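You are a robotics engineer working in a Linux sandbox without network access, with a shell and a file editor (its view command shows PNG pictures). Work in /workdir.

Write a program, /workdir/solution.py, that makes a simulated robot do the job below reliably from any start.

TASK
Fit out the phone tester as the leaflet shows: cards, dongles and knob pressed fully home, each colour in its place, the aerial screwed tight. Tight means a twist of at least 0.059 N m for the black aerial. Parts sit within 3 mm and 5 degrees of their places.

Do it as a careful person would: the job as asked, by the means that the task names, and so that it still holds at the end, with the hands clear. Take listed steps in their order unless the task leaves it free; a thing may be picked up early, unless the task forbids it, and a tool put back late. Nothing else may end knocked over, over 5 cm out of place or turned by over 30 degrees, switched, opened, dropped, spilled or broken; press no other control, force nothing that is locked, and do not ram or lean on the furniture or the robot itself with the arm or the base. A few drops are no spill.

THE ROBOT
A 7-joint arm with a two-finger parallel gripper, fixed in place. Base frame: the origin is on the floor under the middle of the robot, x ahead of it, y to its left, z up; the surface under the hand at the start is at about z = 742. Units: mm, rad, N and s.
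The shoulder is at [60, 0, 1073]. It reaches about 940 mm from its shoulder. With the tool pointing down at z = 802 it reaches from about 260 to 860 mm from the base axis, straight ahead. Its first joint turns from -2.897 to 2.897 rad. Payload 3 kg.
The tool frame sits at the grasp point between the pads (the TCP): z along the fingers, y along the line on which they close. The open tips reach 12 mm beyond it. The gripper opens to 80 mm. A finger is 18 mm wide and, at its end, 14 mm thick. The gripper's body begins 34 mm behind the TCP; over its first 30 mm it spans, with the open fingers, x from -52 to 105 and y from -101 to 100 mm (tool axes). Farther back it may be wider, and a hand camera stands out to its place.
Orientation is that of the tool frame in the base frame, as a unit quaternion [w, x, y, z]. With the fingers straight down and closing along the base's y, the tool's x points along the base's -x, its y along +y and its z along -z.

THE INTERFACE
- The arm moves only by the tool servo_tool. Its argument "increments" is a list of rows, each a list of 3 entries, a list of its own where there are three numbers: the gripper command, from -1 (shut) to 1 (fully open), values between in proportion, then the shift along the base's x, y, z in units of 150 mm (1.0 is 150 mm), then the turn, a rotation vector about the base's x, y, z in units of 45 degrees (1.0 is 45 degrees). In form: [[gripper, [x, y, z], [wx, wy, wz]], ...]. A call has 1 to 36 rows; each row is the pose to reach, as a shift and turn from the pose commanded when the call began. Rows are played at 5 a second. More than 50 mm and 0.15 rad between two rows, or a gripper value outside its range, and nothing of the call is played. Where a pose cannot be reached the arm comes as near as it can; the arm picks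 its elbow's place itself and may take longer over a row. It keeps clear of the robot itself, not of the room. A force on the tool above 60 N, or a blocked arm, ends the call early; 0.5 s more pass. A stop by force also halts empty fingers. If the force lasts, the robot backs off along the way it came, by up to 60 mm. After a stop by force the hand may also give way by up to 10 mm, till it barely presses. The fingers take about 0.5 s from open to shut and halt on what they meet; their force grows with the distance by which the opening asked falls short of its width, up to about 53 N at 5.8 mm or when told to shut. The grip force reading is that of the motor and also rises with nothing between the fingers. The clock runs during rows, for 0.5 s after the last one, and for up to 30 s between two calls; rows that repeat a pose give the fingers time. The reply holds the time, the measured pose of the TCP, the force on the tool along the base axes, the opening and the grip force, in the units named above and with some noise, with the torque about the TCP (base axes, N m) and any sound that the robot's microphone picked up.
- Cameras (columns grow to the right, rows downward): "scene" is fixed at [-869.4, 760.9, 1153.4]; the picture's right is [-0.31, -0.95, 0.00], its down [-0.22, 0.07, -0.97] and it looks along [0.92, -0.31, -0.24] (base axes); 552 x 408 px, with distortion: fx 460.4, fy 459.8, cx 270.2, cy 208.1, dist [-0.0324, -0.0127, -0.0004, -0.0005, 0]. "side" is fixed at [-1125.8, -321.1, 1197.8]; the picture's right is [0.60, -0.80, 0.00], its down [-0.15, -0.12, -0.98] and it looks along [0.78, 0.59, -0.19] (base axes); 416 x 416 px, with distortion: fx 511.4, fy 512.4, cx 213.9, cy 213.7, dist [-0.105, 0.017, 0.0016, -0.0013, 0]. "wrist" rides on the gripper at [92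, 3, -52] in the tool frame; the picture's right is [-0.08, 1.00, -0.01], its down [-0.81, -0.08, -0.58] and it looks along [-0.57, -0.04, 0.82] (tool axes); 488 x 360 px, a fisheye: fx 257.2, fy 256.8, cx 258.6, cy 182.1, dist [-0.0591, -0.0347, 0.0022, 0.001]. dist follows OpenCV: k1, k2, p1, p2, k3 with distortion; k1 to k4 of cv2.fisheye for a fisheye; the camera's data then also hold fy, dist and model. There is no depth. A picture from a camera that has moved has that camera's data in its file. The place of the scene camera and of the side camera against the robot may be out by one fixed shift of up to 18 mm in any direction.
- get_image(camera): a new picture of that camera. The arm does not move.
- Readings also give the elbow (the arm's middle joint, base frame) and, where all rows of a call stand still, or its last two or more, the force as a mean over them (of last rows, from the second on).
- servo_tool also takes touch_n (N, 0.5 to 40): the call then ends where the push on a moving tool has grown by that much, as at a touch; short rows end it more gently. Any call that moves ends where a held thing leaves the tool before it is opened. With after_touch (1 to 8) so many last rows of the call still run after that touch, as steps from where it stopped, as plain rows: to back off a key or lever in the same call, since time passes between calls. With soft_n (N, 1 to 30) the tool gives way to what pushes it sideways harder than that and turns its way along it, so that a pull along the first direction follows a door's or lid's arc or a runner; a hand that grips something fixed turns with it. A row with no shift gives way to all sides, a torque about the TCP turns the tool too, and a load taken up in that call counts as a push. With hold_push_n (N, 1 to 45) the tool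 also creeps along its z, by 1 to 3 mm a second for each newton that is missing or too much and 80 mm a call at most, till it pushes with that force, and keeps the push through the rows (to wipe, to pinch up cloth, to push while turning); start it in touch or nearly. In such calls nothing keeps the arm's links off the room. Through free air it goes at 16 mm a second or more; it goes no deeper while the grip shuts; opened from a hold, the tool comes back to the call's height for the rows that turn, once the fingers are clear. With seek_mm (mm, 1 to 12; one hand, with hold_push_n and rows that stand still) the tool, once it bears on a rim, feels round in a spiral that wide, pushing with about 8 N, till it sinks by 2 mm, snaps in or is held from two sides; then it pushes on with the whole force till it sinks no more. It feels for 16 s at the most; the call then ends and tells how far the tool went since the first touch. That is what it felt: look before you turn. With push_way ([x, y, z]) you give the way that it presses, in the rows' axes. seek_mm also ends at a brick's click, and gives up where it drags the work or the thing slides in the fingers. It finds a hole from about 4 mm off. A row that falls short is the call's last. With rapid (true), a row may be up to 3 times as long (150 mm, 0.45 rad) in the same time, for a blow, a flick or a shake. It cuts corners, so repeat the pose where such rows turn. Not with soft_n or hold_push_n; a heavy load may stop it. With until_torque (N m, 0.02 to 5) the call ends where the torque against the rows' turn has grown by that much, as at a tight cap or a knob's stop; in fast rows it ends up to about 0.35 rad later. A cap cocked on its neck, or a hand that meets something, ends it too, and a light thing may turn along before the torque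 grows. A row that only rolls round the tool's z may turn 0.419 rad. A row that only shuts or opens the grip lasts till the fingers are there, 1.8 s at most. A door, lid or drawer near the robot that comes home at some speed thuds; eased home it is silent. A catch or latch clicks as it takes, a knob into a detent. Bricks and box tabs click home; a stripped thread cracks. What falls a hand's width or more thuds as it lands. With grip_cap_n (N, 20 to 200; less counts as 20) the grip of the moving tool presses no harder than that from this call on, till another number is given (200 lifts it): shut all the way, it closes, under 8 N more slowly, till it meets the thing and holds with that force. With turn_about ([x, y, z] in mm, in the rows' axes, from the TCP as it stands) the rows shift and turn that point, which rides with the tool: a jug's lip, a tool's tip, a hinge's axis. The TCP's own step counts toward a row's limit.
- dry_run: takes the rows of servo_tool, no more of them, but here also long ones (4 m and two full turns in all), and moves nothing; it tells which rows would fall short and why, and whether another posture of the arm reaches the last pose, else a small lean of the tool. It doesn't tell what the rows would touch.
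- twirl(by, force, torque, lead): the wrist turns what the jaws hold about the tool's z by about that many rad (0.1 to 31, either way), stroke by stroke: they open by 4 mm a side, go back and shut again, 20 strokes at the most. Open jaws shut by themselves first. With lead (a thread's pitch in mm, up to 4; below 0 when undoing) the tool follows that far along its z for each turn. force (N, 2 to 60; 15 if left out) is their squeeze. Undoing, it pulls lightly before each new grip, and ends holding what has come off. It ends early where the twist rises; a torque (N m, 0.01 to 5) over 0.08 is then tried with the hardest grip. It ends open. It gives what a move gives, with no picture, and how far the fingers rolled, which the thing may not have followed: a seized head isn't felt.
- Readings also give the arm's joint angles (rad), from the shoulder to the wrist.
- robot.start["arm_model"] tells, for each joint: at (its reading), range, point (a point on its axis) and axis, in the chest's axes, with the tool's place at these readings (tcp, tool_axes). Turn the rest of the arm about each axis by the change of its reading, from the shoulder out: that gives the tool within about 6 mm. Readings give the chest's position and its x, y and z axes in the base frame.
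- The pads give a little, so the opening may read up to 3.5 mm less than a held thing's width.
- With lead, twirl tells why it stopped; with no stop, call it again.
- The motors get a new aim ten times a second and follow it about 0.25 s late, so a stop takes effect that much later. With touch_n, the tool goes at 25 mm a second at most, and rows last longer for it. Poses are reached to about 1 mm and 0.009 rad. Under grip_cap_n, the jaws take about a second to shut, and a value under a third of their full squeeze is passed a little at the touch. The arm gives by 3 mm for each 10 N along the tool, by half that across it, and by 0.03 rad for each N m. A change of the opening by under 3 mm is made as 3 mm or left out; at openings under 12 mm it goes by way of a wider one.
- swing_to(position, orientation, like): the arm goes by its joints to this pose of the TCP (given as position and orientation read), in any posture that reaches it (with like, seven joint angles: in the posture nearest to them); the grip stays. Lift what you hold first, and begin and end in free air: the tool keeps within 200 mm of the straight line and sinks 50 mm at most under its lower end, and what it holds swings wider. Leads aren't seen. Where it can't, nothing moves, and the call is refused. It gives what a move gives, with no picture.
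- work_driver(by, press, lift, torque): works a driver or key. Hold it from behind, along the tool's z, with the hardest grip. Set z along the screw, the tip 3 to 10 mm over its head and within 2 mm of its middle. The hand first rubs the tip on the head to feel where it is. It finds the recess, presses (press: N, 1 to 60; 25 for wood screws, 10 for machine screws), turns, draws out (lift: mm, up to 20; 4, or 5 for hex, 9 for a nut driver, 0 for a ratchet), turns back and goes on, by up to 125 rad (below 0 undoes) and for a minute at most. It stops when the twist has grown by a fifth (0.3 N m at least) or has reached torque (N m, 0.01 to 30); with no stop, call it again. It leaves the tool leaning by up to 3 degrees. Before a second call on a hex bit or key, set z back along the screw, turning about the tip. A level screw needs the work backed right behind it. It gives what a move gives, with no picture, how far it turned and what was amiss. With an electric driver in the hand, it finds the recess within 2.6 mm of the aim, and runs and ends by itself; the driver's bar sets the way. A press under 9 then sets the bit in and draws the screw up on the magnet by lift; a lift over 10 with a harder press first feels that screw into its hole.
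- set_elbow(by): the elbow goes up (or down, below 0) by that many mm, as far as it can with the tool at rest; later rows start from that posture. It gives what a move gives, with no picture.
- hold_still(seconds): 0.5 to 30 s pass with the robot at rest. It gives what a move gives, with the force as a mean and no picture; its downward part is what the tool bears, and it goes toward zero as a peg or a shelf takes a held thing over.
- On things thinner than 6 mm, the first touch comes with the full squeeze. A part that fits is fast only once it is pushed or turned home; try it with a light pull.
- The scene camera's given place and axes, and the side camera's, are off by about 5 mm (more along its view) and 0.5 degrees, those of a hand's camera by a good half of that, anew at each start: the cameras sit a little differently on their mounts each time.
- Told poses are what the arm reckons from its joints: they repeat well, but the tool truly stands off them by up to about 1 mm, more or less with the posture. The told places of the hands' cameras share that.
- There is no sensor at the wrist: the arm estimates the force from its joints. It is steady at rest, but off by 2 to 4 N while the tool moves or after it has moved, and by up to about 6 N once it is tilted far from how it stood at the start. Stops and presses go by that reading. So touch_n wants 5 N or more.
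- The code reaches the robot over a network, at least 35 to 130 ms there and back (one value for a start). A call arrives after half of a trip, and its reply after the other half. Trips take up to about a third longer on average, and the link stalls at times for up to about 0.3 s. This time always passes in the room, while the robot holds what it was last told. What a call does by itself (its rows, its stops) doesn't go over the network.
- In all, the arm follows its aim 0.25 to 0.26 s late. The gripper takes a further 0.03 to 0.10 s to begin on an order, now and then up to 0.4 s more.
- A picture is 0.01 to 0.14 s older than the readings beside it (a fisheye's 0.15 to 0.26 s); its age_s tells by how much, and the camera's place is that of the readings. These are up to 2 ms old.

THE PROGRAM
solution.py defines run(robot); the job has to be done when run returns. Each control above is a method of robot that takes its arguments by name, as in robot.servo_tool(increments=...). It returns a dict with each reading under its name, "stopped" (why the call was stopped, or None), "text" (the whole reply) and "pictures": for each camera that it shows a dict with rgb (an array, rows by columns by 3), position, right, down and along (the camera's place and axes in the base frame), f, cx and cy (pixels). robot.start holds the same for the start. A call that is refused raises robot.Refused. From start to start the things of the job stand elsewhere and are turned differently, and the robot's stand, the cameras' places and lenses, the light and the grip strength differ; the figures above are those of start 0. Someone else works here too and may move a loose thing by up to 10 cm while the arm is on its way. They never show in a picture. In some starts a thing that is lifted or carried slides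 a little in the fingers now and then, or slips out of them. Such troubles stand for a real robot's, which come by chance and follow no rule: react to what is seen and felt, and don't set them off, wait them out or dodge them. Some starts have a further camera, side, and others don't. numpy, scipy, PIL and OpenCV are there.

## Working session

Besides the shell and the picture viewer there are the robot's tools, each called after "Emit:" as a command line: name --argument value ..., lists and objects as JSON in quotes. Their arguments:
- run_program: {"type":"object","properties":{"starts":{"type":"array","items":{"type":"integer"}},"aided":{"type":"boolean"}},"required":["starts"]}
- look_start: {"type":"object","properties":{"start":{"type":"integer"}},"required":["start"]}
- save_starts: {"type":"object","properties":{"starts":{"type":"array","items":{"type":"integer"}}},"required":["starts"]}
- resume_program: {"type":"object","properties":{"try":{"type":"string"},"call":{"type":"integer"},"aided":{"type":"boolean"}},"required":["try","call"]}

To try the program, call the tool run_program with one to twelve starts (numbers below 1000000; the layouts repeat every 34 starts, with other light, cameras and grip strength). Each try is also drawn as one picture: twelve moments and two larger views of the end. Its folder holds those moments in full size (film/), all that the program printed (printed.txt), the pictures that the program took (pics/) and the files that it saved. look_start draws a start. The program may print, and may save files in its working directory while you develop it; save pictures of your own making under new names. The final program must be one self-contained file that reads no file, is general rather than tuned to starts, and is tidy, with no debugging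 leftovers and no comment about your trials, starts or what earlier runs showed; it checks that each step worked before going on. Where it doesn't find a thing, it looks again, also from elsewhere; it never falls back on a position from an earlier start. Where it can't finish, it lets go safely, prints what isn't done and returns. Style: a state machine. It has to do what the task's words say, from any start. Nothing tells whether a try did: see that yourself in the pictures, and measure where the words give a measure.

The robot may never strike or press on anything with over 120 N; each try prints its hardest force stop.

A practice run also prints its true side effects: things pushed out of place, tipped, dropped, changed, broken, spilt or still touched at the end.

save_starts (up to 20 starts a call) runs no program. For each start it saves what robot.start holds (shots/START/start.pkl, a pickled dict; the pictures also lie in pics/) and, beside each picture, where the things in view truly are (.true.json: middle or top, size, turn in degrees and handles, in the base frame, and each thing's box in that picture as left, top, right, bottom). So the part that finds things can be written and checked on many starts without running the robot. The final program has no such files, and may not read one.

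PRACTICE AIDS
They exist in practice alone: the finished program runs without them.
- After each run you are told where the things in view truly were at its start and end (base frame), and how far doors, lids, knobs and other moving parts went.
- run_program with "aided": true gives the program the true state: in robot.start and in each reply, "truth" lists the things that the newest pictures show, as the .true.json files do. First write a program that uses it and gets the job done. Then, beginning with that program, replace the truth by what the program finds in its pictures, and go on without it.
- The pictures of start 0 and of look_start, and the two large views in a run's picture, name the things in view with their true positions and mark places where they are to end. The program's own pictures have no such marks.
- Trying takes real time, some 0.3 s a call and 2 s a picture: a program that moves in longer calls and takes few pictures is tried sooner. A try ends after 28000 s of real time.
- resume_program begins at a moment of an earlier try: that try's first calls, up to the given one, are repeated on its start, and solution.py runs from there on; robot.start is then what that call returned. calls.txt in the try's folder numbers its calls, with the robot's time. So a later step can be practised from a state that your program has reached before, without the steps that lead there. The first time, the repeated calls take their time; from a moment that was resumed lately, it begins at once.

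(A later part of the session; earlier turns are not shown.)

```bash
cd /workdir; cat src/70_job.py
```

```text
# ---------------------------------------------------------------------------------------------
# The job
# ---------------------------------------------------------------------------------------------

TIGHTENING_TORQUE = 0.09
CLEAR_SPOT = (0, -80, 230)              # in the tester's frame
MOST_SETBACKS, MOST_STEPS = 10, 90      # for each part

# Aim in the tester's frame, turn from straight ahead, pitch and distance of the survey's views.
SURVEY = (((0, 90, 0), 0, 0.3, 400), ((-130, -30, 0), 50, -0.2, 330), ((0, 0, BOARD), 80, 0.3, 220),
          ((0, 0, BOARD), 0, -0.4, 190), ((0, 0, BOARD), -70, 0, 200), ((130, -30, 0), -50, -0.2, 330),
          ((0, 0, 0), 0, -0.25, 380))


class State(Enum):
    LOCATE = auto()
    SURVEY = auto()
    INVENTORY = auto()
    CHOOSE = auto()
    FIND = auto()
    SWEEP = auto()
    PICK = auto()
    CARRY = auto()
    LAY = auto()
    INSERT = auto()
    PRESS = auto()
    SCREW = auto()
    RECOVER = auto()
    WITHDRAW = auto()
    END = auto()


class Job:
    """Each state is a method of its name, which returns the next state or raises a Setback."""

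    def __init__(self, robot):
        self.arm, self.scene, self.state = Arm(robot), Scene(), State.LOCATE
        self.leaflet, self.views = None, []
        self.part, self.place, self.stroke = None, None, None
        self.grasp, self.hold = None, None      # as it was taken, and as it was last seen
        self.steps, self.setbacks = Counter(), Counter()
        self.tries, self.just_found = 0, None

    def run(self):
        while self.state is not State.END:
            state = self.state
            try:
                self.state = getattr(self, state.name.lower())()
            except Exception as setback:        # a refusal or a failed fit is a setback too
                print(f"{state.name} {self.part.name if self.part else 'bench'}: {setback}")
                self.setbacks[self.part] += 1
                self.state = State.RECOVER
            self.steps[self.part] += 1
            if state is State.WITHDRAW:
                self.state = State.END
            elif self.setbacks[self.part] >= MOST_SETBACKS or self.steps[self.part] >= MOST_STEPS:
                self.state = State.WITHDRAW
        left = [part.name for part in self.pending] if self.scene.parts else ["everything"]
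        print(f"Not done: {', '.join(left)}." if left else "The tester is fitted out.")

    # Means that the states share

    @property
    def pending(self):
        return [part for part in self.scene.parts if part.status is not Status.FITTED]

    @property
    def holding(self):
        return self.part is not None and self.part.status is Status.HELD

    def space(self, part=None):
        return Space(self.arm, self.scene, part)

    def follow(self, route):
        if not route:
            raise Setback("there is no free way")
        self.arm.move(*route)
        self.arm.raise_elbow()

    def travel(self, goal):
        space, grasp = self.space(), self.grasp if self.holding else None
        self.follow(space.route(goal, grasp) or self.unwind() and space.route(goal, grasp))

    def unwind(self):
        """Turns the wrist back, well over the bench, if it has turned over; tells whether it did."""
        arm = self.arm
        if not arm.is_wound:
            return False
        here, spot = arm.pose, self.scene.tester.world(CLEAR_SPOT)
        for rise, share in itertools.product((1, 0.8, 0.6), (1, 0.5, 0)):
            high = here.raised(rise * max(spot[2] - here.origin[2], 0))
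            way = high, high.shifted(share * (spot - high.origin) * (1, 1, 0))
            if arm.can_follow(way):
                arm.move(*way)
                arm.swing_over(spot)
                return True
        return False

    def look(self, target, turn, pitch, distance):
        """A view of the target, from as nearly that side as there is room for. Each setback
        moves the viewpoint a little."""
        arm, space = self.arm, self.space()
        self.unwind()
        arm.jaws(WIDE_OPEN)
        heading = self.scene.tester.yaw + QUARTER + turn + 0.25 * np.sin(2 * self.setbacks[self.part])
        changes = itertools.product(np.arange(-180, 180, 20) * DEG, (0, 0.2, -0.2, 0.4, 0.6), (0, 50, 120))
        route = None
        for swerve, tilt, back in sorted(changes, key=lambda change: np.abs(change) @ (1, 2, 0.006)):
            axes = hand_axes(heading + swerve, pitch + tilt)
            gaze = Pose(target - axes @ arm.camera.world((0, 0, distance + back)), axes)
            route = space.gap(gaze, WIDE_OPEN) > 18 and space.route(gaze)
            if route:
                break
        self.follow(route)
        return arm.view()

    def look_round(self, target, distance):
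        turns = np.array([-95, 0, 95]) * DEG * np.sign(self.arm.posture(self.arm.pose).roll)
        return [self.look(target, turn, 0, distance) for turn in turns]

    def hover(self, tool, opening):
        """Goes over the part and checks that it is still there. Gives the tool's pose for it."""
        part = self.part
        self.arm.jaws(opening + 18)
        self.travel(backed_off(tool))
        outline = part.kind.outline if part.pose.tilt <= STANDING else part.kind.whole_outline
        found = refit([self.arm.view()], part.pose, outline, Pose.level(tool.origin), doubt(1.5, 1.5),
                      self.scene.bodies(part))
        shift = found.pose.origin - part.pose.origin
        if found.support > 0.35 and length(shift) < 3.5:
            part.pose, tool = part.pose.shifted(shift / 2), tool.shifted(shift / 2)
        elif found.visible > 20 and part is not self.just_found:
            raise Setback("it is not where it was")
        self.just_found = None
        self.arm.jaws(opening)
        return tool

    def close_in(self, tool):
        if self.arm.move(tool, stride=5, touch_n=10):
            raise Setback("the hand met something")
        self.arm.settle(tool)

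    def let_go(self, status):
        self.part.pose, self.part.status = self.arm.pose.carrying(self.hold.held), status
        self.arm.jaws(self.grasp.opening)
        self.arm.move(backed_off(self.arm.pose), stride=10, rest=1)

    def put_down(self):
        arm = self.arm
        arm.move(arm.pose.raised(self.scene.tester.origin[2] - arm.pose.origin[2]), stride=2, touch_n=6)
        self.let_go(Status.LOST)

    # The states

    def locate(self):
        """Finds the tester, looking round the robot if it is not in sight."""
        arm, self.scene = self.arm, Scene()
        first = bearing(arm.pose.origin - arm.shoulder)
        tester = spot_tester(arm.view())
        for turn in np.array([0, -40, 40, -80, -120]) * DEG:
            if tester is None:
                spot = arm.shoulder + 510 * towards(first + turn)
                spot[2] = ROUGH_BENCH_HEIGHT + 300
                self.travel(Pose(spot, hand_axes(first + turn)))
                tester = spot_tester(arm.view())
        if tester is None:
            raise Setback("the tester was not found")
        self.scene.tester = tester
        return State.SURVEY

    def survey(self):
        """Views the bench from all sides, and sets the camera's mount right on the tester."""
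        scene, tester = self.scene, self.scene.tester
        self.views, self.leaflet = [], None
        for aim, turn, pitch, distance in SURVEY:
            self.views.append(self.look(tester.world(aim), turn * DEG, pitch, distance))
            if self.leaflet is None:
                self.leaflet = find_leaflet(self.views[0], tester).sure("the leaflet")
                scene.fixtures = [Body(sheet_of(self.leaflet), SHEET)]
        for spread, wide in ((doubt(8, 8, 6, yaw=1.5, size=0.02), True), (doubt(1, 1, 1), False)):
            fits = [fit([view], tester, tester_outline, spread, wide=wide) for view in self.views]
            traces = [found.traces[0] for found in fits if found.support > 0.7]
            if len(traces) < 4:
                raise Setback("the tester was not seen well")
            tester = calibrate(traces, tester, self.arm.mount)
        self.leaflet = find_leaflet(self.views[0], tester).sure("the leaflet")
        scene.tester = tester
        scene.fixtures = [Body(sheet_of(self.leaflet), SHEET), Body(tester, TESTER_CASE),
                          Body(tester, TESTER_FITTINGS)]
        return State.INVENTORY

    def inventory(self):
        """Reads the leaflet, and lists each part with where it is and where it belongs."""
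        scene, tester, views, parts = self.scene, self.scene.tester, self.views, []
        views.append(self.look(sheet_of(self.leaflet).world((*PLAN_MIDDLE, 0)),
                               wrap(self.leaflet.yaw - tester.yaw), 0.15, 240))
        white, plan = read_plan(views[-1], self.leaflet)

        def add(kind, name, pose, spot, turn=0.0, colour=None):
            paints = [colour if paint is None else white / PAPER * paint for paint in kind.paints]
            home = Place(tester.child((*spot, kind.home), turn), kind.turns,
                         tester.scale * (kind.mouth - kind.home))
            parts.append(Part(kind, name, paints, home, pose))

        def screens():
            return scene.fixtures + [Body(part.pose, part.kind.solids) for part in parts]

        for kind in (CARD, DONGLE):
            rack = find_rack(views, tester, kind, screens()).sure(f"the {kind.name}s' rack")
            stock = read_rack(views, rack, kind, white)
            scene.fixtures.append(Body(rack, kind.rack))
            scene.seats[kind] = [Place(pose, 2, rack.scale * (kind.rack[0].high[2] - kind.rest))
                                 for pose, _ in stock.values()]
            farthest_first = -1 if tester.local(rack.origin)[0] < 0 else 1
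            for name, spot, turn in plan[kind][::farthest_first]:
                pose, colour = stock[name]
                add(kind, f"{name} {kind.name}", pose, spot, turn, colour)
        for kind, spot in ((KNOB, SHAFT), (AERIAL, STUD)):
            found = find_standing(views, tester.child(kind.rest * UP), 380, kind, screens())
            add(kind, kind.name, found.sure(f"the {kind.name}", 0.55), spot)
        scene.fixtures.append(Body(parts[-1].pose.child(-AERIAL.rest * UP), AERIAL_STAND))
        scene.seats[AERIAL] = [Place(parts[-1].pose, AERIAL.turns, 0)]
        scene.parts = parts
        return State.CHOOSE

    def choose(self):
        """Chooses the part of the leaflet's present step to deal with next, and how."""
        pending = self.pending
        for part in sorted(pending, key=lambda part: (part.status is not Status.LOST,
                                                      not part.sits_in(part.home),
                                                      not self.scene.is_loose(part))):
            self.part, space = part, self.space(part)
            if part.status is Status.LOST:
                return State.FIND
            if part.sits_in(part.home):
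                return State.SCREW if part.kind is AERIAL else State.PRESS
            leg = part.kind is pending[0].kind and space.way_home(part.pose)
            if not leg and self.scene.is_loose(part) and not space.later().way_home(part.pose):
                leg = space.way_aside()
                self.stroke = not leg and part.pose.tilt > STANDING and space.sweep()
                if self.stroke:
                    return State.SWEEP
            if leg:
                self.grasp, self.place = leg
                return State.PICK
        if pending:
            self.part = pending[0]
            raise Setback("there is no room to grasp it")
        return State.WITHDRAW

    def find(self):
        """Looks for a part round where it was last, and then all over the bench."""
        part, scene = self.part, self.scene

        def ground(point):
            return replace(scene.tester, origin=np.append(point[:2], scene.tester.origin[2]))

        def best_pose(views, spot, half_width):
            finder = find_knob if part.kind is KNOB else find_part
            return finder(views, ground(spot), half_width, part, scene.bodies(), scene.free_seats(part))

        all_over = [scene.tester.world((x, -30, 0)) for x in (-150, 150)]
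        for aims, distance, half_width in (([part.pose.origin], 290, 160), (all_over, 360, 380)):
            views = [view for aim in aims for view in self.look_round(ground(aim).origin, distance)]
            middle = best_pose(views, np.mean(aims, axis=0), half_width)[1].world(part.kind.middle)
            merit, pose = best_pose(views + self.look_round(middle, 190), middle, 65)
            self.note = merit
            if merit > 0.68 - 0.02 * self.setbacks[part]:
                part.pose, part.status, self.just_found = pose, Status.WAITING, part
                return State.CHOOSE
        raise Setback("it was not found")

    def sweep(self):
        """Moves a part that the fingers cannot get round toward the open."""
        arm, part, stroke = self.arm, self.part, self.stroke
        part.misgrips.append(part.pose.within(stroke.start))
        arm.jaws(0)
        self.travel(stroke.start.raised(HOVER))
        self.close_in(stroke.start.raised(8 * stroke.drags))
        if not stroke.drags:
            arm.move(stroke.start.shifted(stroke.shift), stride=5, touch_n=8)
        elif arm.move(stroke.start.raised(-6), stride=1.5, touch_n=6):
            arm.move(*[arm.pose] * 4, arm.pose.shifted(stroke.shift), stride=4, hold_push_n=8, push_way=[0, 0, -1])
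        part.pose, part.status = part.pose.shifted(stroke.shift), Status.LOST
        arm.move(arm.pose.shifted(HOVER * UP - 4 * stroke.way), stride=10)
        return State.FIND

    def pick(self):
        """Takes the part, and lifts it off its seat."""
        arm, part, grasp = self.arm, self.part, self.grasp
        tool = self.hover(part.pose.holder(grasp.held), grasp.opening)
        shallow = grasp.bite < 6
        part.misgrips.append(grasp.held)
        self.close_in(backed_off(tool, 4 * shallow))
        if shallow:
            arm.move(backed_off(tool, -4), stride=1, touch_n=5)
        offset = (part.pose.within(arm.pose).origin - grasp.held.origin) * (1, 0, 1)
        arm.jaws(0)
        if not (grasp.width - 4 if self.place.steady else 0.6) < arm.opening < grasp.width + 3.5:
            raise Setback("the jaws did not close on it")
        part.misgrips.pop()
        self.grasp, part.status = replace(grasp, held=grasp.held.shifted(offset)), Status.HELD
        self.hold, self.tries = self.grasp, 0
        arm.move(tool.raised(HOVER), stride=8, rest=1)
        return State.CARRY

    def carry(self):
        """Brings the part over its place, and looks whether it has slid down in the fingers.
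        Whether it has also turned is harder to see, and is asked only once it has not gone in."""
        arm, grasp, place = self.arm, self.grasp, self.place
        self.travel(self.space().placing(grasp, place)[1].raised(place.depth + 20))
        if not place.steady:
            return State.LAY
        view = arm.view()
        frame, spread = ((view.tool, doubt(x=2, y=0.3, z=2.5, pitch=4)) if self.tries % 2
                         else (Pose.level(view.tool.origin), doubt(x=0.6, y=0.6, z=4)))
        found = refit([view], view.tool.carrying(grasp.held), grasp.kind.outline, frame, spread)
        held = found.pose.within(view.tool)
        has_slid = found.support > 0.6 and length(held.origin - grasp.held.origin) > 4
        self.hold = replace(grasp, held=held) if has_slid else grasp
        return State.INSERT

    def lay(self):
        """Lays the part down in the open, to be taken anew."""
        self.put_down()
        return State.FIND

    def insert(self):
        """Feels the part into its place. In its home, a push fit is pressed till it snaps."""
        arm, part, place = self.arm, self.part, self.place
        self.tries += 1
        _, tool = self.space().placing(self.hold, place)
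        self.close_in(tool.raised(place.depth + 8))
        unloaded, arm.snapped = arm.force, False
        arm.move(tool.raised(-4), stride=1.5, touch_n=6)
        if place.depth and not arm.snapped and arm.pose.origin[2] > tool.origin[2] + 2 and not arm.seek():
            raise Setback("it did not go in")
        push_fit = place is part.home and part.kind is not AERIAL
        if push_fit and not arm.snapped:
            arm.press(unloaded, 44, tool.origin[2] - 4)
            if not arm.snapped and abs((arm.pose.origin - tool.origin) @ place.pose.axes[:, 1]) > 3:
                raise Setback("it went down beside its place")
        self.let_go(Status.FITTED if arm.snapped else Status.LOST if push_fit else Status.WAITING)
        return State.CHOOSE

    def press(self):
        """Presses a part that stands in its home with the shut fingertips."""
        arm, part = self.arm, self.part
        tool = self.space(part).over(part.home.pose.world(part.kind.top * UP) + FINGERTIP * UP, 0)
        arm.jaws(0)
        self.travel(tool.raised(part.home.depth + 12))
        unloaded, arm.snapped = arm.force, False
        arm.move(tool.raised(-4), stride=1.5, touch_n=6)
        arm.press(unloaded, 48, tool.origin[2] - 4)
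        height = arm.pose.origin[2] - tool.origin[2]
        arm.move(tool.raised(HOVER), stride=10)
        if not arm.snapped and abs(height) > 1.5:
            raise Setback("it did not go home")
        part.pose, part.status = part.home.pose, Status.FITTED
        return State.CHOOSE

    def screw(self):
        """Turns the aerial on its stud till it takes the torque."""
        arm, part = self.arm, self.part
        tool = self.space(part).over(part.home.pose.world(AERIAL.grip * UP), 20)
        self.hover(tool, 20)
        self.close_in(tool)
        for _ in range(5):
            if arm.twirl(10, TIGHTENING_TORQUE, THREAD_PITCH):
                part.pose, part.status = part.home.pose, Status.FITTED
                arm.jaws(24)
                arm.move(arm.pose.raised(HOVER), stride=10)
                return State.CHOOSE
            arm.settle(tool)
        raise Setback("it did not get tight")

    def recover(self):
        """Backs off. A part that is still held is tried again or laid down, any other is looked for."""
        arm, part = self.arm, self.part
        if part is None:
            return State.LOCATE
        if self.holding and arm.opening < 1:
            back = part.pose.origin - arm.pose.origin
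            part.pose = replace(part.pose, origin=arm.pose.origin + unit(back) * min(length(back), 80))
        if not self.holding or arm.opening < 1:
            part.status = Status.LOST
            arm.jaws(max(arm.asked_opening, arm.opening + 12))
        if arm.pose.origin[2] < self.scene.tester.origin[2] + 130:
            arm.move(backed_off(arm.pose), stride=8)
        if self.holding and self.tries >= 3:
            space = self.space()
            self.place = min(self.scene.lying_places(part.kind, arm.pose.carrying(self.grasp.held)),
                             key=lambda place: space.placing(self.grasp, place)[0])
        return State.CARRY if self.holding else State.FIND

    def withdraw(self):
        """Sets down what is still held, and takes the hand clear."""
        arm, tester = self.arm, self.scene.tester
        if self.holding:
            self.put_down()
        if tester:
            spot = tester.world(CLEAR_SPOT)
            self.travel(Pose(spot, hand_axes(bearing(spot - arm.shoulder))))
        return State.END


def run(robot):
    Job(robot).run()
```

```bash
cd /workdir; cat src/00_head.py src/10_geometry.py src/20_models.py
```

```text
"""Fits out the phone tester as its leaflet shows: cards, dongles, knob, aerial.

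Everything is found with the wrist camera, by fitting the outlines of simple solids to the
pictures. A state machine (class Job, at the end) takes the parts one by one, and checks each
step by sight, force, depth or sound. Units: mm, rad, N and s.
"""
import itertools
from collections import Counter
from dataclasses import dataclass, field, replace
from enum import Enum, auto
from functools import lru_cache
from typing import Callable

import cv2
import numpy as np
from scipy.ndimage import gaussian_filter
from scipy.optimize import linear_sum_assignment
from scipy.spatial import ConvexHull
from scipy.spatial.transform import Rotation

UP = np.array([0.0, 0.0, 1.0])
QUARTER = np.pi / 2
DEG = np.pi / 180


class Setback(Exception):
    """A step did not work out."""


# ---------------------------------------------------------------------------------------------
# Geometry
# ---------------------------------------------------------------------------------------------

def rotation(vector):
    return cv2.Rodrigues(np.array(vector, float))[0]


def rotation_vector(axes):
    return Rotation.from_matrix(axes).as_rotvec()


def wrap(angle):
    return (angle + np.pi) % (2 * np.pi) - np.pi


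def length(vectors):
    return np.linalg.norm(vectors, axis=-1)


def unit(vectors):
    return vectors / (length(vectors)[..., None] + 1e-9)


def towards(heading):
    return np.stack([np.cos(heading), np.sin(heading), np.zeros_like(heading)], axis=-1)


def bearing(vector):
    return float(np.arctan2(vector[1], vector[0]))


def swing(start, end):
    """The rotation vector of the shortest turn from one direction to another."""
    across = np.cross(start, end)
    return unit(across) * np.arctan2(length(across), np.dot(start, end))


@dataclass(frozen=True, eq=False)
class Pose:
    """A frame. Coordinates in it are nominal ones, which its scale turns into mm."""
    origin: np.ndarray
    axes: np.ndarray
    scale: float = 1.0

    @staticmethod
    def level(origin, yaw=0.0, scale=1.0):
        return Pose(np.array(origin, float), rotation(yaw * UP), scale)

    @property
    def yaw(self):
        return bearing(self.axes[:, 0])

    @property
    def tilt(self):
        return np.arccos(np.clip(self.axes[2, 2], -1, 1))

    def world(self, points):
        return self.origin + self.scale * np.asarray(points, float) @ self.axes.T

    def local(self, points):
        return (points - self.origin) @ self.axes / self.scale

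    def child(self, offset=(0, 0, 0), yaw=0.0):
        return Pose(self.world(offset), self.axes @ rotation(yaw * UP), self.scale)

    def shifted(self, shift):
        return replace(self, origin=self.origin + shift)

    def raised(self, height):
        return self.shifted(height * UP)

    def turned(self, vector, about):
        turn = rotation(vector)
        return Pose(about + turn @ (self.origin - about), turn @ self.axes, self.scale)

    def nudged(self, step):
        """Moved by (shift, rotation vector, growth), all in its own axes."""
        return Pose(self.origin + self.axes @ step[:3], self.axes @ rotation(step[3:6]),
                    self.scale * (1 + step[6]))

    def carrying(self, inner):
        """The pose of something that is given in this frame."""
        return Pose(self.origin + self.axes @ inner.origin, self.axes @ inner.axes, inner.scale)

    def holder(self, inner):
        """The frame within which this pose is inner."""
        axes = self.axes @ inner.axes.T
        return Pose(self.origin - axes @ inner.origin, axes)

    def within(self, outer):
        """This pose, given in another frame."""
        return Pose((self.origin - outer.origin) @ outer.axes, outer.axes.T @ self.axes, self.scale)


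@dataclass(frozen=True, eq=False)
class Edges:
    """Points on edges. tone weighs the colour step from outside to inside; zero takes any."""
    points: np.ndarray
    along: np.ndarray
    outward: np.ndarray
    tone: np.ndarray

    @staticmethod
    def of(points, along, outward, tone):
        return Edges(*(np.broadcast_to(np.asarray(column, float), np.shape(points))
                       for column in (points, along, outward, tone)))

    @staticmethod
    def line(start, end, outward, tone, spacing):
        start, end = np.array(start, float), np.array(end, float)
        count = int(np.clip(length(end - start) / spacing, 2, 24))
        shares = np.arange(1, count + 1)[:, None] / (count + 1)
        return Edges.of(start + shares * (end - start), unit(end - start), outward, tone)

    @staticmethod
    def polygon(corners, height, tone, spacing):
        """A level polygon whose corners run anticlockwise."""
        corners = [np.array([x, y, height], float) for x, y in corners]
        return Edges.join(Edges.line(a, b, unit(np.cross(b - a, UP)), tone, spacing)
                          for a, b in zip(corners, corners[1:] + corners[:1]))

    @staticmethod
    def join(several):
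        columns = zip(np.empty((4, 0, 3)), *((e.points, e.along, e.outward, e.tone) for e in several))
        return Edges(*(np.vstack(column) for column in columns))

    def only(self, keep):
        return Edges(self.points[keep], self.along[keep], self.outward[keep], self.tone[keep])

    def placed(self, pose):
        return Edges(pose.world(self.points), self.along @ pose.axes.T, self.outward @ pose.axes.T,
                     self.tone)


ANY_TONE = (0, 0, 0)
DARKER = (-0.4, -0.4, -0.2)
BLUER = (-1.6, 0, 2.0)
SHINIER = (-0.3, 0, 1.1)


def rectangle(x, y, width, depth):
    return [(x + i * width / 2, y + j * depth / 2) for i, j in ((-1, -1), (1, -1), (1, 1), (-1, 1))]


class Box:
    def __init__(self, xs, ys, zs):
        self.low, self.high = np.sort(np.array([xs, ys, zs], float), axis=1).T
        self.middle, self.half = (self.low + self.high) / 2, (self.high - self.low) / 2
        self.corners = np.array(list(itertools.product(xs, ys, zs)), float)

    @staticmethod
    def upright(width, depth, foot, top, x=0.0, y=0.0):
        return Box((x - width / 2, x + width / 2), (y - depth / 2, y + depth / 2), (foot, top))

    def distance(self, points):
        beyond = np.array([np.abs(points[..., i] - self.middle[i]) - self.half[i] for i in range(3)])
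        return np.linalg.norm(np.maximum(beyond, 0), axis=0) + np.minimum(beyond.max(axis=0), 0)

    def surface(self, spacing):
        ticks = [np.linspace(a, b, int((b - a) / spacing) + 2) for a, b in zip(self.low, self.high)]
        points = np.stack(np.meshgrid(*ticks), axis=-1).reshape(-1, 3)
        return points[self.distance(points) > -1e-6]

    def facets(self, spacing):
        """Small patches of the faces: their middles, and their normals scaled by their areas."""
        counts = np.ceil(2 * self.half / spacing).astype(int)
        cell = 2 * self.half / counts
        for index, axis, side in itertools.product(np.ndindex(*counts), range(3), (-1, 1)):
            if not 0 <= index[axis] + side < counts[axis]:
                normal = side * np.eye(3)[axis]
                yield self.low + cell * (index + (normal + 1) / 2), normal * cell.prod() / cell[axis]

    def entry(self, eye, rays, margin=0.0):
        """The multiple of each ray at which it meets the box; infinite if it misses."""
        first, second = (np.array([(side[..., i] / (rays[..., i] + 1e-9)) for i in range(3)])
                         for side in (self.low - margin - eye, self.high + margin - eye))
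        enter, leave = np.minimum(first, second).max(axis=0), np.maximum(first, second).min(axis=0)
        return np.where((enter < leave) & (leave > 0), enter, np.inf)

    def hides(self, eye, points, margin):
        return self.entry(eye, points - eye, margin) < 1

    def outline(self, eye, tone=ANY_TONE, spacing=2.5):
        lines, basis = [], np.eye(3)
        for axis, i, j in itertools.product(range(3), (-1, 1), (-1, 1)):
            one, other = i * basis[axis - 1], j * basis[axis - 2]
            middle = self.middle + (one + other) * self.half
            if ((eye - middle) @ one > 0) != ((eye - middle) @ other > 0):
                half = basis[axis] * self.half
                lines.append(Edges.line(middle - half, middle + half, one + other, tone, spacing))
        return Edges.join(lines)


class Cylinder(Box):
    """An upright cylinder, which may taper. It hides what its bounding box hides."""

    def __init__(self, radius, foot, top, top_radius=None):
        super().__init__((-radius, radius), (-radius, radius), (foot, top))
        self.ends = ((radius, foot), (top_radius or radius, top))
        self.corners = np.vstack([radius * towards(np.arange(0, 360, 30) * DEG) + height * UP
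                                  for radius, height in self.ends])

    def surface(self, spacing):
        return np.linspace(*np.split(self.corners, 2), int(2 * self.half[2] / spacing) + 2).reshape(-1, 3)

    def facets(self, spacing):
        count = int(2 * self.half[2] / spacing) + 1
        for radius, height in np.linspace(*self.ends, 2 * count + 1)[1::2]:
            for way in towards(np.arange(0, 360, 45) * DEG):
                yield radius * way + height * UP, way * radius * QUARTER * self.half[2] / count

    def outline(self, eye, tone=ANY_TONE, spacing=2.5):
        lines = []
        for (radius, height), face in zip(self.ends, (-1, 1)):
            ring = towards(np.arange(0, 2 * np.pi, spacing / radius))
            ring = ring[(ring @ eye > radius) != (face * (eye[2] - height) > 0)]
            lines.append(Edges.of(radius * ring + height * UP, np.cross(UP, ring),
                                  ring + face * UP, tone))
        if length(eye[:2]) > 2 * self.half[0]:
            for side in (-1, 1):
                out = towards(bearing(eye) + side * np.arccos(self.half[0] / length(eye[:2])))
                foot, top = (radius * out + height * UP for radius, height in self.ends)
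                lines.append(Edges.line(foot, top, out, tone, spacing))
        return Edges.join(lines)


@dataclass(frozen=True, eq=False)
class Body:
    """Solids at a pose."""
    pose: Pose
    solids: tuple

    def corners(self):
        return self.pose.world(np.vstack([solid.corners for solid in self.solids]))

    def surface(self, spacing=5.0):
        return self.pose.world(np.vstack([solid.surface(spacing) for solid in self.solids]))

    def distance(self, points):
        points = self.pose.local(points)
        return self.pose.scale * np.min([solid.distance(points) for solid in self.solids], axis=0)

    def entry(self, eye, rays, margin=0.0):
        eye, rays = self.pose.local(eye), rays @ self.pose.axes / self.pose.scale
        return np.min([solid.entry(eye, rays, margin) for solid in self.solids], axis=0)

    def hides(self, eye, points):
        return self.entry(eye, points - eye, 1.5) < 1


def outline_of(solids, tone=ANY_TONE, spacing=2.5):
    """A function that gives the outline of these solids as an eye sees it."""
    def outline(eye):
        lines = []
        for solid in solids:
            edges = solid.outline(eye, tone, spacing)
            for other in solids:
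                if other is not solid:
                    edges = edges.only(~other.hides(eye, edges.points, 0.2))
            lines.append(edges)
        return Edges.join(lines)
    return outline


# ---------------------------------------------------------------------------------------------
# The things of the job at their nominal size. Each frame has its origin under the thing's middle.
# ---------------------------------------------------------------------------------------------

ROUGH_BENCH_HEIGHT = 742.0

# The tester: x runs along its rows of sockets, y from the dongles' row to the cards' row.
BOARD = 26.2
BOARD_SIZE = (192.0, 122.0)
COLUMNS = (-76.0, -40.0, -4.0, 32.0)
CARD_ROW, DONGLE_ROW = 30.0, -34.0
SHAFT, STUD = (74.0, -30.0), (74.0, 36.0)
CARD_SOCKETS = tuple(Box.upright(9.2, 37.7, BOARD, BOARD + 9.4, x, CARD_ROW) for x in COLUMNS)
USB_SOCKETS = tuple(Box.upright(11.2, 18.7, BOARD, BOARD + 10.2, x, DONGLE_ROW) for x in COLUMNS)
TESTER_CASE = (Box.upright(200, 130, 0, BOARD), Box.upright(240, 24, 0, 5))
TESTER_FITTINGS = (*CARD_SOCKETS, *USB_SOCKETS, Box.upright(8, 8, BOARD, BOARD + 16.5, *SHAFT),
                   Box.upright(8, 8, BOARD, BOARD + 15, *STUD))

# The racks: y runs along the row of seats.
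SEATS = (-69.0, -23.0, 23.0, 69.0)
CARD_RACK = (Box.upright(55.7, 183.6, 0, 24.3),)
DONGLE_RACK = (Box.upright(39.7, 183.5, 0, 16.5),)

# The leaflet: x runs along its foot; its drawings are given on the leaning sheet.
LEAFLET_SLOPE = 60 * DEG
SHEET = (Box((-224, 224), (0, 325), (-2, 0)),)
PLAN_MIDDLE, PLAN_SCALE = (134.75, 73.5), 0.6
DARK_DRAWINGS = (rectangle(*PLAN_MIDDLE, 119.5, 78),
                 [(-99, 81), (-99, 69), (1, 23), (46, 66), (46, 78), (-55, 122)],
                 [(-212, 218), (-142, 188), (-112, 215), (-112, 223), (-177, 252)])


# Colours as they look beside paper of this brightness.
PAPER = 235
CARD_COLOURS = {"green": (53, 105, 70), "red": (140, 56, 58),
                "black": (52, 53, 55), "blue": (58, 84, 145)}
DONGLE_COLOURS = {"yellow": (200, 172, 60), "orange": (198, 104, 54),
                  "white": (215, 215, 210), "purple": (98, 66, 140)}
BLACK, WHITE, GOLD, STEEL = (45, 45, 46), (215, 215, 205), (175, 130, 50), (170, 172, 180)


@dataclass(frozen=True, eq=False)
class Kind:
    """A kind of part. It stands along z, and is widest along x; a card's tab is at +x."""
    name: str
    solids: tuple
    paints: tuple        # of the solids; None is the part's own colour
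    outline: Callable    # as it stands
    grip: float          # height of the grasp point over the foot of a part that stands,
    fallen_grips: tuple  # and of one that has fallen over
    widths: tuple        # between the jaws, when they close along y and along x
    turns: int           # in so many equal turns it fits its place
    rest: float          # height of its foot over the bench where it waits,
    mouth: float         # where it first meets its place on the tester,
    home: float          # and where it is fully home
    inset: float = 0.0   # how far beyond the TCP the grasp point lies
    rack: tuple = ()
    palette: dict = None

    @property
    def top(self):
        return self.solids[0].high[2]

    @property
    def middle(self):
        return (self.top + (len(self.solids) > 1) * self.solids[-1].high[2]) / 2 * UP

    @property
    def is_round(self):
        return self.widths[0] == self.widths[1]

    def whole_outline(self, eye):
        """The outline in any pose. Of the knob it has the faces' rims and the bore as well."""
        lines, slant = [outline_of(self.solids)(eye)], unit(eye - self.middle)[2]
        if self is KNOB and abs(slant) > 0.3:
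            rim = ring(*self.solids[0].ends[int(slant > 0)], ANY_TONE, 26)
            lines += [rim.only(rim.outward @ eye > 11)] + [ring(2.7, 0, DARKER, 16)] * int(slant < 0)
        return Edges.join(lines)

    def settled(self, pose, height):
        """How the part comes to rest when it is let go at this pose on a level of this height."""
        middle = pose.world(self.middle)
        for _ in range(4):
            faces = ConvexHull(Body(pose, self.solids).corners() - middle).equations
            pose = pose.turned(swing(faces[(faces[:, 2] / faces[:, 3]).argmax(), :3], -UP), middle)
        return pose.raised(height - Body(pose, self.solids).corners()[:, 2].min())


def ring(radius, height, tone, count):
    ways = towards(np.linspace(0, 2 * np.pi, count, endpoint=False))
    return Edges.of(radius * ways + height * UP, np.cross(UP, ways), ways, tone)


def knob_outline(_eye):
    """The knob's side mirrors the bench, but its top is bluer."""
    return ring(10.2, 15.7, BLUER, 30)


CARD_SOLIDS = (Box.upright(40.2, 6.9, 39.3, 48.8), Box((13.3, 20.2), (-3.7, 3.7), (38, 49.6)),
               Box.upright(39.4, 1.6, 9, 39.3), Box.upright(30, 1.6, 0, 9))
DONGLE_SOLIDS = (Box.upright(17.5, 8.2, 10.8, 48.9), Box.upright(12, 4.5, 0, 10.8))
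AERIAL_SOLIDS = (Cylinder(4.6, 31, 77, 3.8), Cylinder(5.7, 9, 31), Cylinder(6.8, 0, 9))

CARD = Kind("card", CARD_SOLIDS, (None, WHITE, None, GOLD), outline_of(CARD_SOLIDS),
            grip=44.5, fallen_grips=(44, 49), widths=(7, 40), turns=1,
            rest=4.3, mouth=BOARD + 9.4, home=BOARD + 1, rack=CARD_RACK, palette=CARD_COLOURS)
DONGLE = Kind("dongle", DONGLE_SOLIDS, (None, STEEL), outline_of(DONGLE_SOLIDS),
              grip=43, fallen_grips=(36, 44), widths=(9, 18), turns=2,
              rest=6.5, mouth=BOARD + 10.2, home=BOARD + 1, rack=DONGLE_RACK,
              palette=DONGLE_COLOURS)
KNOB = Kind("knob", (Cylinder(11, 0, 16, 10),), (STEEL,), knob_outline,
            grip=11, fallen_grips=(11,), widths=(21.5, 21.5), turns=24,
            rest=0, mouth=BOARD + 16.5, home=BOARD + 4.5, inset=6.5)
AERIAL = Kind("aerial", AERIAL_SOLIDS, (BLACK, BLACK, GOLD), outline_of(AERIAL_SOLIDS[:2], DARKER),
              grip=68, fallen_grips=(42, 56, 68), widths=(8.5, 8.5), turns=24,
              rest=5, mouth=BOARD + 15, home=BOARD + 6)
AERIAL_STAND = (Cylinder(16, 0, 4),)
THREAD_PITCH = 0.7


def top_rim(box, tone, spacing):
    return Edges.polygon(rectangle(*box.middle[:2], *2 * box.half[:2]), box.high[2], tone, spacing)


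def tester_outline(eye):
    """The blue board has little red in it, and more blue than its chips."""
    lines = [Edges.polygon(rectangle(0, 0, *BOARD_SIZE), BOARD, (-1, 0, 0), 9)]
    for x, slot, usb in zip(COLUMNS, CARD_SOCKETS, USB_SOCKETS):
        rim = top_rim(slot, (1, 0, 0), 3)
        lines += [rim.only(((eye - rim.points) * rim.outward).sum(axis=1) < 0),
                  top_rim(usb, (1, 0, 0), 3),
                  Edges.polygon(rectangle(x + 14.8, 3.8, 12.6, 12.5), BOARD, (1, 0, -1), 4)]
    edges = Edges.join(lines)
    covered = np.any([box.hides(eye, edges.points, 1) for box in CARD_SOCKETS + USB_SOCKETS], axis=0)
    return edges.only(~covered | (edges.points[:, 2] > BOARD + 1))


def sheet_of(leaflet):
    return replace(leaflet, axes=leaflet.axes @ rotation((LEAFLET_SLOPE, 0, 0)))


def leaflet_outline(_eye):
    flat = Edges.join(Edges.polygon(corners, 0, DARKER, 6) for corners in DARK_DRAWINGS)
    return flat.placed(sheet_of(Pose.level((0, 0, 0))))


# The hand, in the tool's frame, and the forearm, along whose x the wrist lies.
FINGERTIP = 11.5


@lru_cache
def fingers(opening):
    inner = opening / 2
    steps = (((0, 14), (-6, FINGERTIP)), ((3, 20), (-14, -6)), ((3, 26), (-36, -14)))
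    return tuple(Box((-9.5, 9.5), side * (inner + np.array(ys)), zs)
                 for side in (-1, 1) for ys, zs in steps)


PALM = (Box((-21, 21), (-97, 97), (-42, -35)), Box((-26, 26), (-101, 101), (-100, -41)))
HAND = (*PALM, Box((-52, 0), (-23, 23), (-90, -45)), Box((-72, 0), (-72, 72), (-130, -98)),
        Box((-55, 55), (-55, 55), (-260, -100)),
        Box((0, 70), (-14, 14), (-125, -75)), Box((70, 100), (-14, 14), (-100, -58)))
CAMERA_RADIUS = 18.0
FOREARM = (Box((-280, 55), (-130, 130), (-60, 60)),)
```

```bash
cd /workdir; cat src/40_finders.py
```

```text
# ---------------------------------------------------------------------------------------------
# Finding the things
# ---------------------------------------------------------------------------------------------

def spot_tester(view):
    """A rough pose of the tester, a dark board with two rows of pale sockets, or None."""
    camera = view.camera
    level = ROUGH_BENCH_HEIGHT + BOARD + 5
    middle = camera.origin + camera.axes[:, 2] * (level - camera.origin[2]) / camera.axes[2, 2]
    chart = Chart(Pose.level(middle), 510, 510, 3)
    red, seen = blurred(view.colours(chart.points)[..., 0], 0.9), view.sees(chart.points)
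    case = [(rectangle(0, 0, 235, 165), 1), (rectangle(0, 0, *BOARD_SIZE), 0)]
    sockets = [(rectangle(0, 0, 176, 108), 0)] + [
        (rectangle(*box.middle[:2], *2 * box.half[:2]), 1) for box in CARD_SOCKETS + USB_SOCKETS]
    _, rough = best_of(chart.peak(chart.likeness(red, seen, case, yaw) / 2
                                  + chart.likeness(red, seen, sockets, yaw), yaw)
                       for yaw in np.arange(0, 360, 7.5) * DEG)
    pitch = COLUMNS[1] - COLUMNS[0]
    found = best_fit(fit([view], rough.child((shift, 0, -BOARD - 5), turn), tester_outline,
                         doubt(7, 6, 5, yaw=3, size=0.05), wide=True)
                     for shift in (-pitch, 0, pitch) for turn in (0, np.pi))
    return found.pose if found.support > 0.8 else None


def find_rack(views, tester, kind, screens):
    """The fit of the dark block in which parts of this kind stand."""
    width, depth, height = 2 * kind.rack[0].half
    patches = [(rectangle(0, 0, width + 50, depth + 30), 1), (rectangle(0, 0, width, depth), 0)]
    chart = Chart(tester.child((0, 0, height - 4)), 350, 210, 3)
    seen = np.array([view.sees(chart.points, screens) for view in views])
    shades = np.array([view.colours(chart.points).min(axis=2) for view in views])
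    shade = (shades * seen).sum(axis=0) / np.maximum(seen.sum(axis=0), 1)
    yaws = np.arange(-90, 90, 5) * DEG
    scores = np.array([chart.likeness(shade, seen.sum(axis=0) > 2, patches, yaw) for yaw in yaws])
    fits = []
    for cell, rough in chart.peaks(scores.max(axis=0), 5, 40):
        rough = rough.child((0, 0, 4 - height), yaws[scores.argmax(axis=0)[cell]])
        parts = [Body(rough.child((0, y, kind.rest)), kind.solids) for y in SEATS]
        fits.append(fit(views, rough, outline_of(kind.rack, DARKER, 5), doubt(9, 4, yaw=2),
                        screens + parts, wide=True))
    return best_fit(fits)


def find_leaflet(view, tester):
    """The fit of the leaflet, which stands behind the tester, by its dark drawings."""
    patches = [(rectangle(0, 145, 440, 270), 1)] + [(corners, 0) for corners in DARK_DRAWINGS]
    bench, scored = tester.origin[2], []
    for back, yaw in itertools.product(range(60, 286, 25), np.arange(-24, 25, 8) * DEG):
        stand = replace(tester, scale=1.0).child((0, back, 0), yaw)
        chart = Chart(sheet_of(stand).child((0, 138, 0)), 420, 156, 6)
        shade, seen = view.colours(chart.points).mean(axis=2), view.sees(chart.points)
        on_bench = np.abs(chart.points[..., 2] - bench) < 16
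        scored += [chart.peak(chart.likeness(shade, seen, patches, 0, size) * on_bench, 0, size)
                   for size in (0.85, 0.93, 1.01, 1.09)]
    _, rough = best_of(scored)
    stretch = (bench - view.eye[2]) / (rough.origin[2] - view.eye[2])
    rough = Pose(view.eye + stretch * (rough.origin - view.eye), rough.axes, rough.scale * stretch)
    return fit([view], rough, leaflet_outline, doubt(5, 5, 1, yaw=3, size=0.03), wide=True)


def disc_scores(views, chart, radius, tone, screens):
    """For each point of a chart, how well the views agree on a disc of this tone there."""
    total, weight = 0.0, 16.0
    for view in views:
        image = blurred(view.colours(chart.points) @ np.float32(tone), 0.7)
        seen = view.sees(chart.points, screens)
        for way in towards(np.arange(0, 360, 22.5) * DEG)[:, :2] / chart.cell:
            inner, outer = (np.round(way * (radius + side)).astype(int) for side in (-2, 2))
            step = np.roll(image, inner, (0, 1)) - np.roll(image, outer, (0, 1))
            counts = np.roll(seen, outer, (0, 1))
            total, weight = total + counts * step / (np.abs(step) + 10), weight + counts
    return total / weight


def find_standing(views, ground, half_width, kind, screens):
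    """The fit of a round part that stands on this ground: the knob is known by its top, the
    aerial as a pile of dark discs."""
    heights, radius, tone = ((KNOB.top,), 10.2, BLUER) if kind is KNOB else ((20, 35, 50, 65), 4.5, DARKER)
    charts = [Chart(ground.child(height * UP), half_width, half_width, 2) for height in (0, *heights)]
    scores = sum(disc_scores(views, chart, radius, tone, screens) for chart in charts[1:])
    return best_fit(fit(views, rough, kind.outline, doubt(1.5, 1.5), screens, wide=True)
                    for _, rough in charts[0].peaks(scores, 3, 15))


COLOUR_BINS = (36, 36, 20)


def colour_bins(rgb):
    """Sorts colours by their redness, blueness and brightness, most finely near grey."""
    red, green, blue = np.moveaxis(np.log(rgb + 20), -1, 0)
    hues = [6 * np.arcsinh(5 * (other - green)) + 18 for other in (red, blue)]
    return np.ravel_multi_index(np.int32([*hues, 2.5 * (red + green + blue) - 23]), COLOUR_BINS, mode="clip")


def colour_odds(bins):
    """The logarithm of how common each colour is among these."""
    counts = np.bincount(bins, minlength=np.prod(COLOUR_BINS)).reshape(COLOUR_BINS)
    return np.log(gaussian_filter(counts / len(bins), 0.6).ravel() + 2e-4)


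def paint_odds(colour):
    """The colour odds of a paint, in any shade and with some sheen and grain."""
    draws = np.random.default_rng(0)
    shade, sheen = draws.uniform(0.45, 1.35, (4000, 1)), 50 * draws.uniform(size=(4000, 1)) ** 3 - 6
    grain = draws.normal(0, 1.5 + 0.01 * np.max(colour) + 0.04 * np.ptp(colour), (4000, 3))
    return colour_odds(colour_bins(np.clip(colour * shade + sheen + grain, 0, 255)))


class Evidence:
    """For each paint of a part, how much likelier each pixel of a view is to show that paint
    than what is known to lie behind it."""

    def __init__(self, view, ground, paints, bodies):
        rays, bins = view.rays(), colour_bins(blurred(view.rgb, 0.6))
        depths = np.array([(ground.origin[2] - view.eye[2]) / np.minimum(rays[..., 2], -0.01)]
                          + [body.entry(view.eye, rays) for body in bodies])
        free = (view.field > 0) & np.isinf(view.hand.entry(view.eye, rays, 1.5))
        behind, usual, overall = depths.argmin(axis=0), np.zeros(bins.shape), colour_odds(bins[free])
        for thing in np.unique(behind[free]):
            shown = free & (behind == thing)
            odds = colour_odds(bins[shown])
            if thing and bodies[thing - 1].solids not in (SHEET, TESTER_CASE):
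                # The part may cover much of a small thing, so only its main colour counts.
                odds = np.minimum(odds, np.maximum(paint_odds(np.median(view.rgb[shown], axis=0)), overall) + 1)
            usual[shown] = odds[bins[shown]]
        images = np.float32([np.clip(paint_odds(paint)[bins] - usual, -2.5, 1.5) for paint in paints])
        broad = blurred(np.where(free, images[0], -1), 25 * view.focal[0] / length(view.eye - ground.origin))
        self.view, self.depth = view, np.float32(depths.min(axis=0) * free)
        self.images = np.vstack(images - 1.5 * np.maximum(broad + 0.5, 0))

    def locate(self, points):
        """The column, row and distance at which the view has these points."""
        return np.concatenate([self.view.project(points), length(points - self.view.eye)[..., None]], axis=-1,
                              dtype=np.float32)

    def at(self, spots, paints):
        """The evidence at a table of located points; none where they are hidden."""
        pixels = spots[..., :2].copy()
        seen = spots[..., 2] < sample(self.depth, pixels) + 2
        pixels[..., 1] += paints * len(self.depth)
        return np.where(seen, sample(self.images, pixels), -0.3)


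class Match:
    """Finds the poses in which a part covers most of the evidence for it."""

    def __init__(self, views, ground, half_width, part, bodies):
        self.kind, self.size, self.draws = part.kind, ground.scale, np.random.default_rng(0)
        self.evidence = [Evidence(view, ground, part.paints, bodies) for view in views]
        solids = self.kind.solids
        facets = [(point - self.kind.middle, normal, paint) for paint, solid in enumerate(solids)
                  for point, normal in solid.facets(6.5)
                  if all(other.distance(point + unit(normal)) > 0 for other in solids if other is not solid)]
        self.points, self.normals, self.paints = (np.float32(column) for column in zip(*facets))
        self.normals *= 4 / length(self.normals).sum() / len(views)
        cell = 2 + half_width / 150
        floor = Chart(replace(ground, scale=1.0), half_width, half_width, cell).points
        self.cells = np.array([floor + height * UP for height in np.arange(1, 110, cell)])
        block = np.array([sum(some.at(some.locate(layer), 0) for some in self.evidence) for layer in self.cells])
        self.promise = gaussian_filter(block, 3 / cell) - gaussian_filter(block, 14 / cell) / 2
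        for sheet in (body for body in bodies if body.solids is SHEET):
            self.promise[sheet.pose.local(self.cells)[..., 2] < 3] = -np.inf

    def scores(self, middles, axes):
        """The evidence that the part covers at each of these poses, over its mean area."""
        ways, total = self.size * axes.transpose(0, 2, 1), 0.0
        for some in self.evidence:
            middle = some.locate(middles[:, None])
            spots = middle + self.points @ ((some.locate(middles[:, None] + ways) - middle))
            facing = np.float32(ways @ unit(some.view.eye - middles)[..., None])[..., 0] @ self.normals.T
            total = total + (np.maximum(facing, 0) * some.at(spots, self.paints)).sum(axis=1)
        return total

    def score(self, pose):
        return self.scores(pose.world(self.kind.middle)[None], pose.axes[None])[0]

    def take_best_pose(self):
        """Breeds the best pose round the most promising spot, and rules that spot out."""
        spot, draws, count = self.cells.reshape(-1, 3)[self.promise.argmax()], self.draws, 2000
        middles = spot + draws.normal(0, 0.15 * self.kind.top, (4 * count, 3))
        turns = Rotation.from_quat(draws.normal(size=(4 * count, 4)))
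        for shake, keep in zip(np.geomspace(5, 0.3, 12), np.geomspace(300, 15, 12).astype(int)):
            best = np.argsort(-self.scores(middles, turns.as_matrix()))[:keep]
            pose = Pose(middles[best[0]], turns[best[0]].as_matrix(), self.size)
            parents, flips = draws.choice(best, count), np.eye(12, 3)[draws.integers(12, size=count)] * np.pi
            middles = middles[parents] + draws.normal(0, shake, (count, 3))
            turns = (turns[parents] * Rotation.from_rotvec(flips)
                     * Rotation.from_rotvec(draws.normal(0, shake / 15, (count, 3))))
        self.promise[np.minimum(length(self.cells - spot), length(self.cells - pose.origin)) < 30] = -np.inf
        return pose.child(-self.kind.middle)


def level_under(point, ground, bodies):
    """The height of the bench, or of what stands on it, under a point."""
    return max(ground.origin[2], *(point[2] - body.entry(point, -UP) for body in bodies))


def bore_score(views, knob, screens):
    """Positive if the views of the knob's underside show the dark bore, negative if they do not."""
    scores = [0.0]
    for view in views:
        if unit(knob.local(view.eye))[2] < -0.25 and view.sees(knob.origin[None], screens)[0]:
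            bore, face = (view.colours(knob.world(ring(radius, 0, ANY_TONE, 12).points)).mean(axis=1)
                          for radius in (1.5, 6.5))
            scores.append(0.85 - np.percentile(bore, 25) / (np.percentile(face, 25) + 1))
    return np.mean(scores)


def find_knob(views, ground, half_width, part, bodies, _seats):
    """The merit and the pose of the knob, which is a bright patch however it lies."""
    peaks = []
    for height in (17, 30, 43, 56):
        chart = Chart(ground.child(height * UP), half_width, half_width, 2)
        room = np.min([body.distance(chart.points - 6 * UP) for body in bodies], axis=0, initial=height - 6)
        peaks.append(chart.peak(disc_scores(views, chart, 9, SHINIER, bodies) * (room > 6) * (room < 20)))
    score, patch = best_of(peaks)
    middle = patch.origin - 6 * UP

    def best(poses, spread):
        fits = (refit(views, pose, KNOB.whole_outline, Pose.level(middle), spread, bodies) for pose in poses)
        return max(fits, key=lambda found: found.support + bore_score(views, found.pose, bodies))

    on_shaft = fit(views, part.home.pose.raised(part.home.depth / 2), KNOB.outline, doubt(0.5, 0.5, 3),
                   [body for body in bodies if body.solids is not TESTER_FITTINGS], wide=True)
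    if on_shaft.support > 0.8:
        return on_shaft.support, on_shaft.pose
    turns = [(0, 0), (0, 180)] + [(yaw, 90) for yaw in range(0, 360, 20)]
    poses = [Pose(middle, hand_axes(*np.radians(turn)), ground.scale).child(-KNOB.middle) for turn in turns]
    level = level_under(middle, ground, bodies)
    found = best([KNOB.settled(pose, level) for pose in poses], doubt(2, 2, 0.3, yaw=5))
    if level > ground.origin[2]:
        found = best([found.pose, *poses], doubt(2, 2, 2.5, 8, 8, 5))
    return score + 0.23, found.pose


def find_part(views, ground, half_width, part, bodies, seats):
    """The merit and the pose of a part that sits in its home or one of these seats, or lies in
    any way within so far of a spot on the bench. Poses in which it would rest get some credit."""
    kind, match = part.kind, Match(views, ground, half_width, part, bodies)

    def judged(pose, spread=doubt(1.2, 1.2, 1.2, 3, 3, 3), credit=0.0):
        found = refit(views, pose, kind.whole_outline, Pose.level(pose.world(kind.middle)), spread, bodies)
        NOTE.append((found.support, match.score(found.pose), credit, found.pose, match.score(pose), pose))
        return found.support + 0.3 * match.score(found.pose) + credit, found.pose

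    turns, leans = ((0, np.pi), (-22, 22)) if kind is CARD else ((0,), ())
    seated = [place.pose.child(yaw=turn) for place in (part.home, *seats) for turn in turns]
    cocked = [pose.turned(lean * DEG * pose.axes[:, 1], pose.origin).raised(6)
              for pose in seated[:2] for lean in leans]
    merit, rough = best_of(judged(pose) for pose in [match.take_best_pose() for _ in range(3)] + cocked)
    middle = rough.world(kind.middle)
    alike = [rough.turned(np.pi * axis, middle) for axis in (np.zeros(3), *rough.axes.T)]
    resting = [kind.settled(pose, level_under(middle, ground, bodies)) for pose in alike]
    propped = any(body.distance(Body(rough, kind.solids).surface()).min() < 5 for body in bodies)
    best, pose = best_of([judged(pose) for pose in alike if propped]
                         + [judged(pose, doubt(1.5, 1.5, 0.3, yaw=4), 0.12) for pose in resting]
                         + [judged(pose, doubt(0.5, 0.5, 1.5, 1, 1), 0.2) for pose in seated])
    return max(best, merit), pose


NOTE = []
def lattice(xs, ys, zs):
    """Points that fill a block, given by its extent along each axis."""
    ticks = [np.unique(np.linspace(np.min(span), np.max(span), 5)) for span in (xs, ys, zs)]
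    return np.stack(np.meshgrid(*ticks), axis=-1).reshape(-1, 3)


def colour_at(views, points, screens=()):
    colours = np.vstack([view.colours(points)[view.sees(points, screens)] for view in views])
    if len(colours) < 5:
        raise Setback("a colour could not be seen")
    return np.median(colours, axis=0)


def name_colours(colours, white, palette):
    """Gives each colour its own name from the palette."""
    def features(rgb):
        logs = np.log(np.array(rgb, float) + 15)
        brightness = logs.mean(axis=1, keepdims=True)
        return np.hstack([logs - brightness, 0.5 * (brightness - brightness.mean())])

    cost = length(features(PAPER * np.array(colours) / white)[:, None]
                  - features(list(palette.values()))) ** 2
    rows, names = linear_sum_assignment(cost)
    if cost[rows, names].sum() > 0.55 * cost.mean() * len(rows):
        raise Setback("the colours could not be told apart")
    return [list(palette)[name] for name in names]


def tab_turn(views, card, height, screens=()):
    """0 if the white tab is at the +x end of this card's top, else half a turn."""
    ends = [colour_at(views, card.child(yaw=turn).world(lattice((15.5, 18.5), (-1.5, 1.5), height)),
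                      screens).min() for turn in (0, np.pi)]
    return 0.0 if ends[0] > ends[1] else np.pi


def read_plan(view, leaflet):
    """From the leaflet's view from above: the paper's white, and for cards and for dongles the
    colour, spot and turn of each."""
    sheet = sheet_of(leaflet)
    border = Edges.polygon(rectangle(0, 0, 199, 130), 0, DARKER, 8)
    drawing = fit([view], replace(sheet.child((*PLAN_MIDDLE, 0)), scale=sheet.scale * PLAN_SCALE),
                  lambda _eye: border, doubt(2, 2, 2, yaw=0.5), wide=True).sure("the view from above")
    white, plan = colour_at([view], drawing.world(lattice((-80, 80), (-88, -74), 0))), {}
    for kind, row in ((CARD, CARD_ROW), (DONGLE, DONGLE_ROW)):
        tops = [drawing.child((x, row, 0), QUARTER) for x in COLUMNS]
        patch = lattice((-0.25, 0.25), (-0.17, 0.17), 0) * (*kind.widths[::-1], 0)
        names = name_colours([colour_at([view], top.world(patch)) for top in tops], white, kind.palette)
        plan[kind] = [(name, (x, row), QUARTER + (kind is CARD and tab_turn([view], top, 0)))
                      for name, x, top in zip(names, COLUMNS, tops)]
    return white, plan


def read_rack(views, rack, kind, white):
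    """For each colour's name, the pose of that part in the rack and how it looks."""
    poses = [rack.child((0, y, kind.rest)) for y in SEATS]
    patch = lattice((-0.25, 0.25), 0, (41, 46)) * (kind.widths[1], 0, 1)
    colours = [colour_at(views, pose.world(patch)) for pose in poses]
    if kind is CARD:
        poses = [pose.child(yaw=tab_turn(views, pose, 47)) for pose in poses]
    return dict(zip(name_colours(colours, white, kind.palette), zip(poses, colours)))
```

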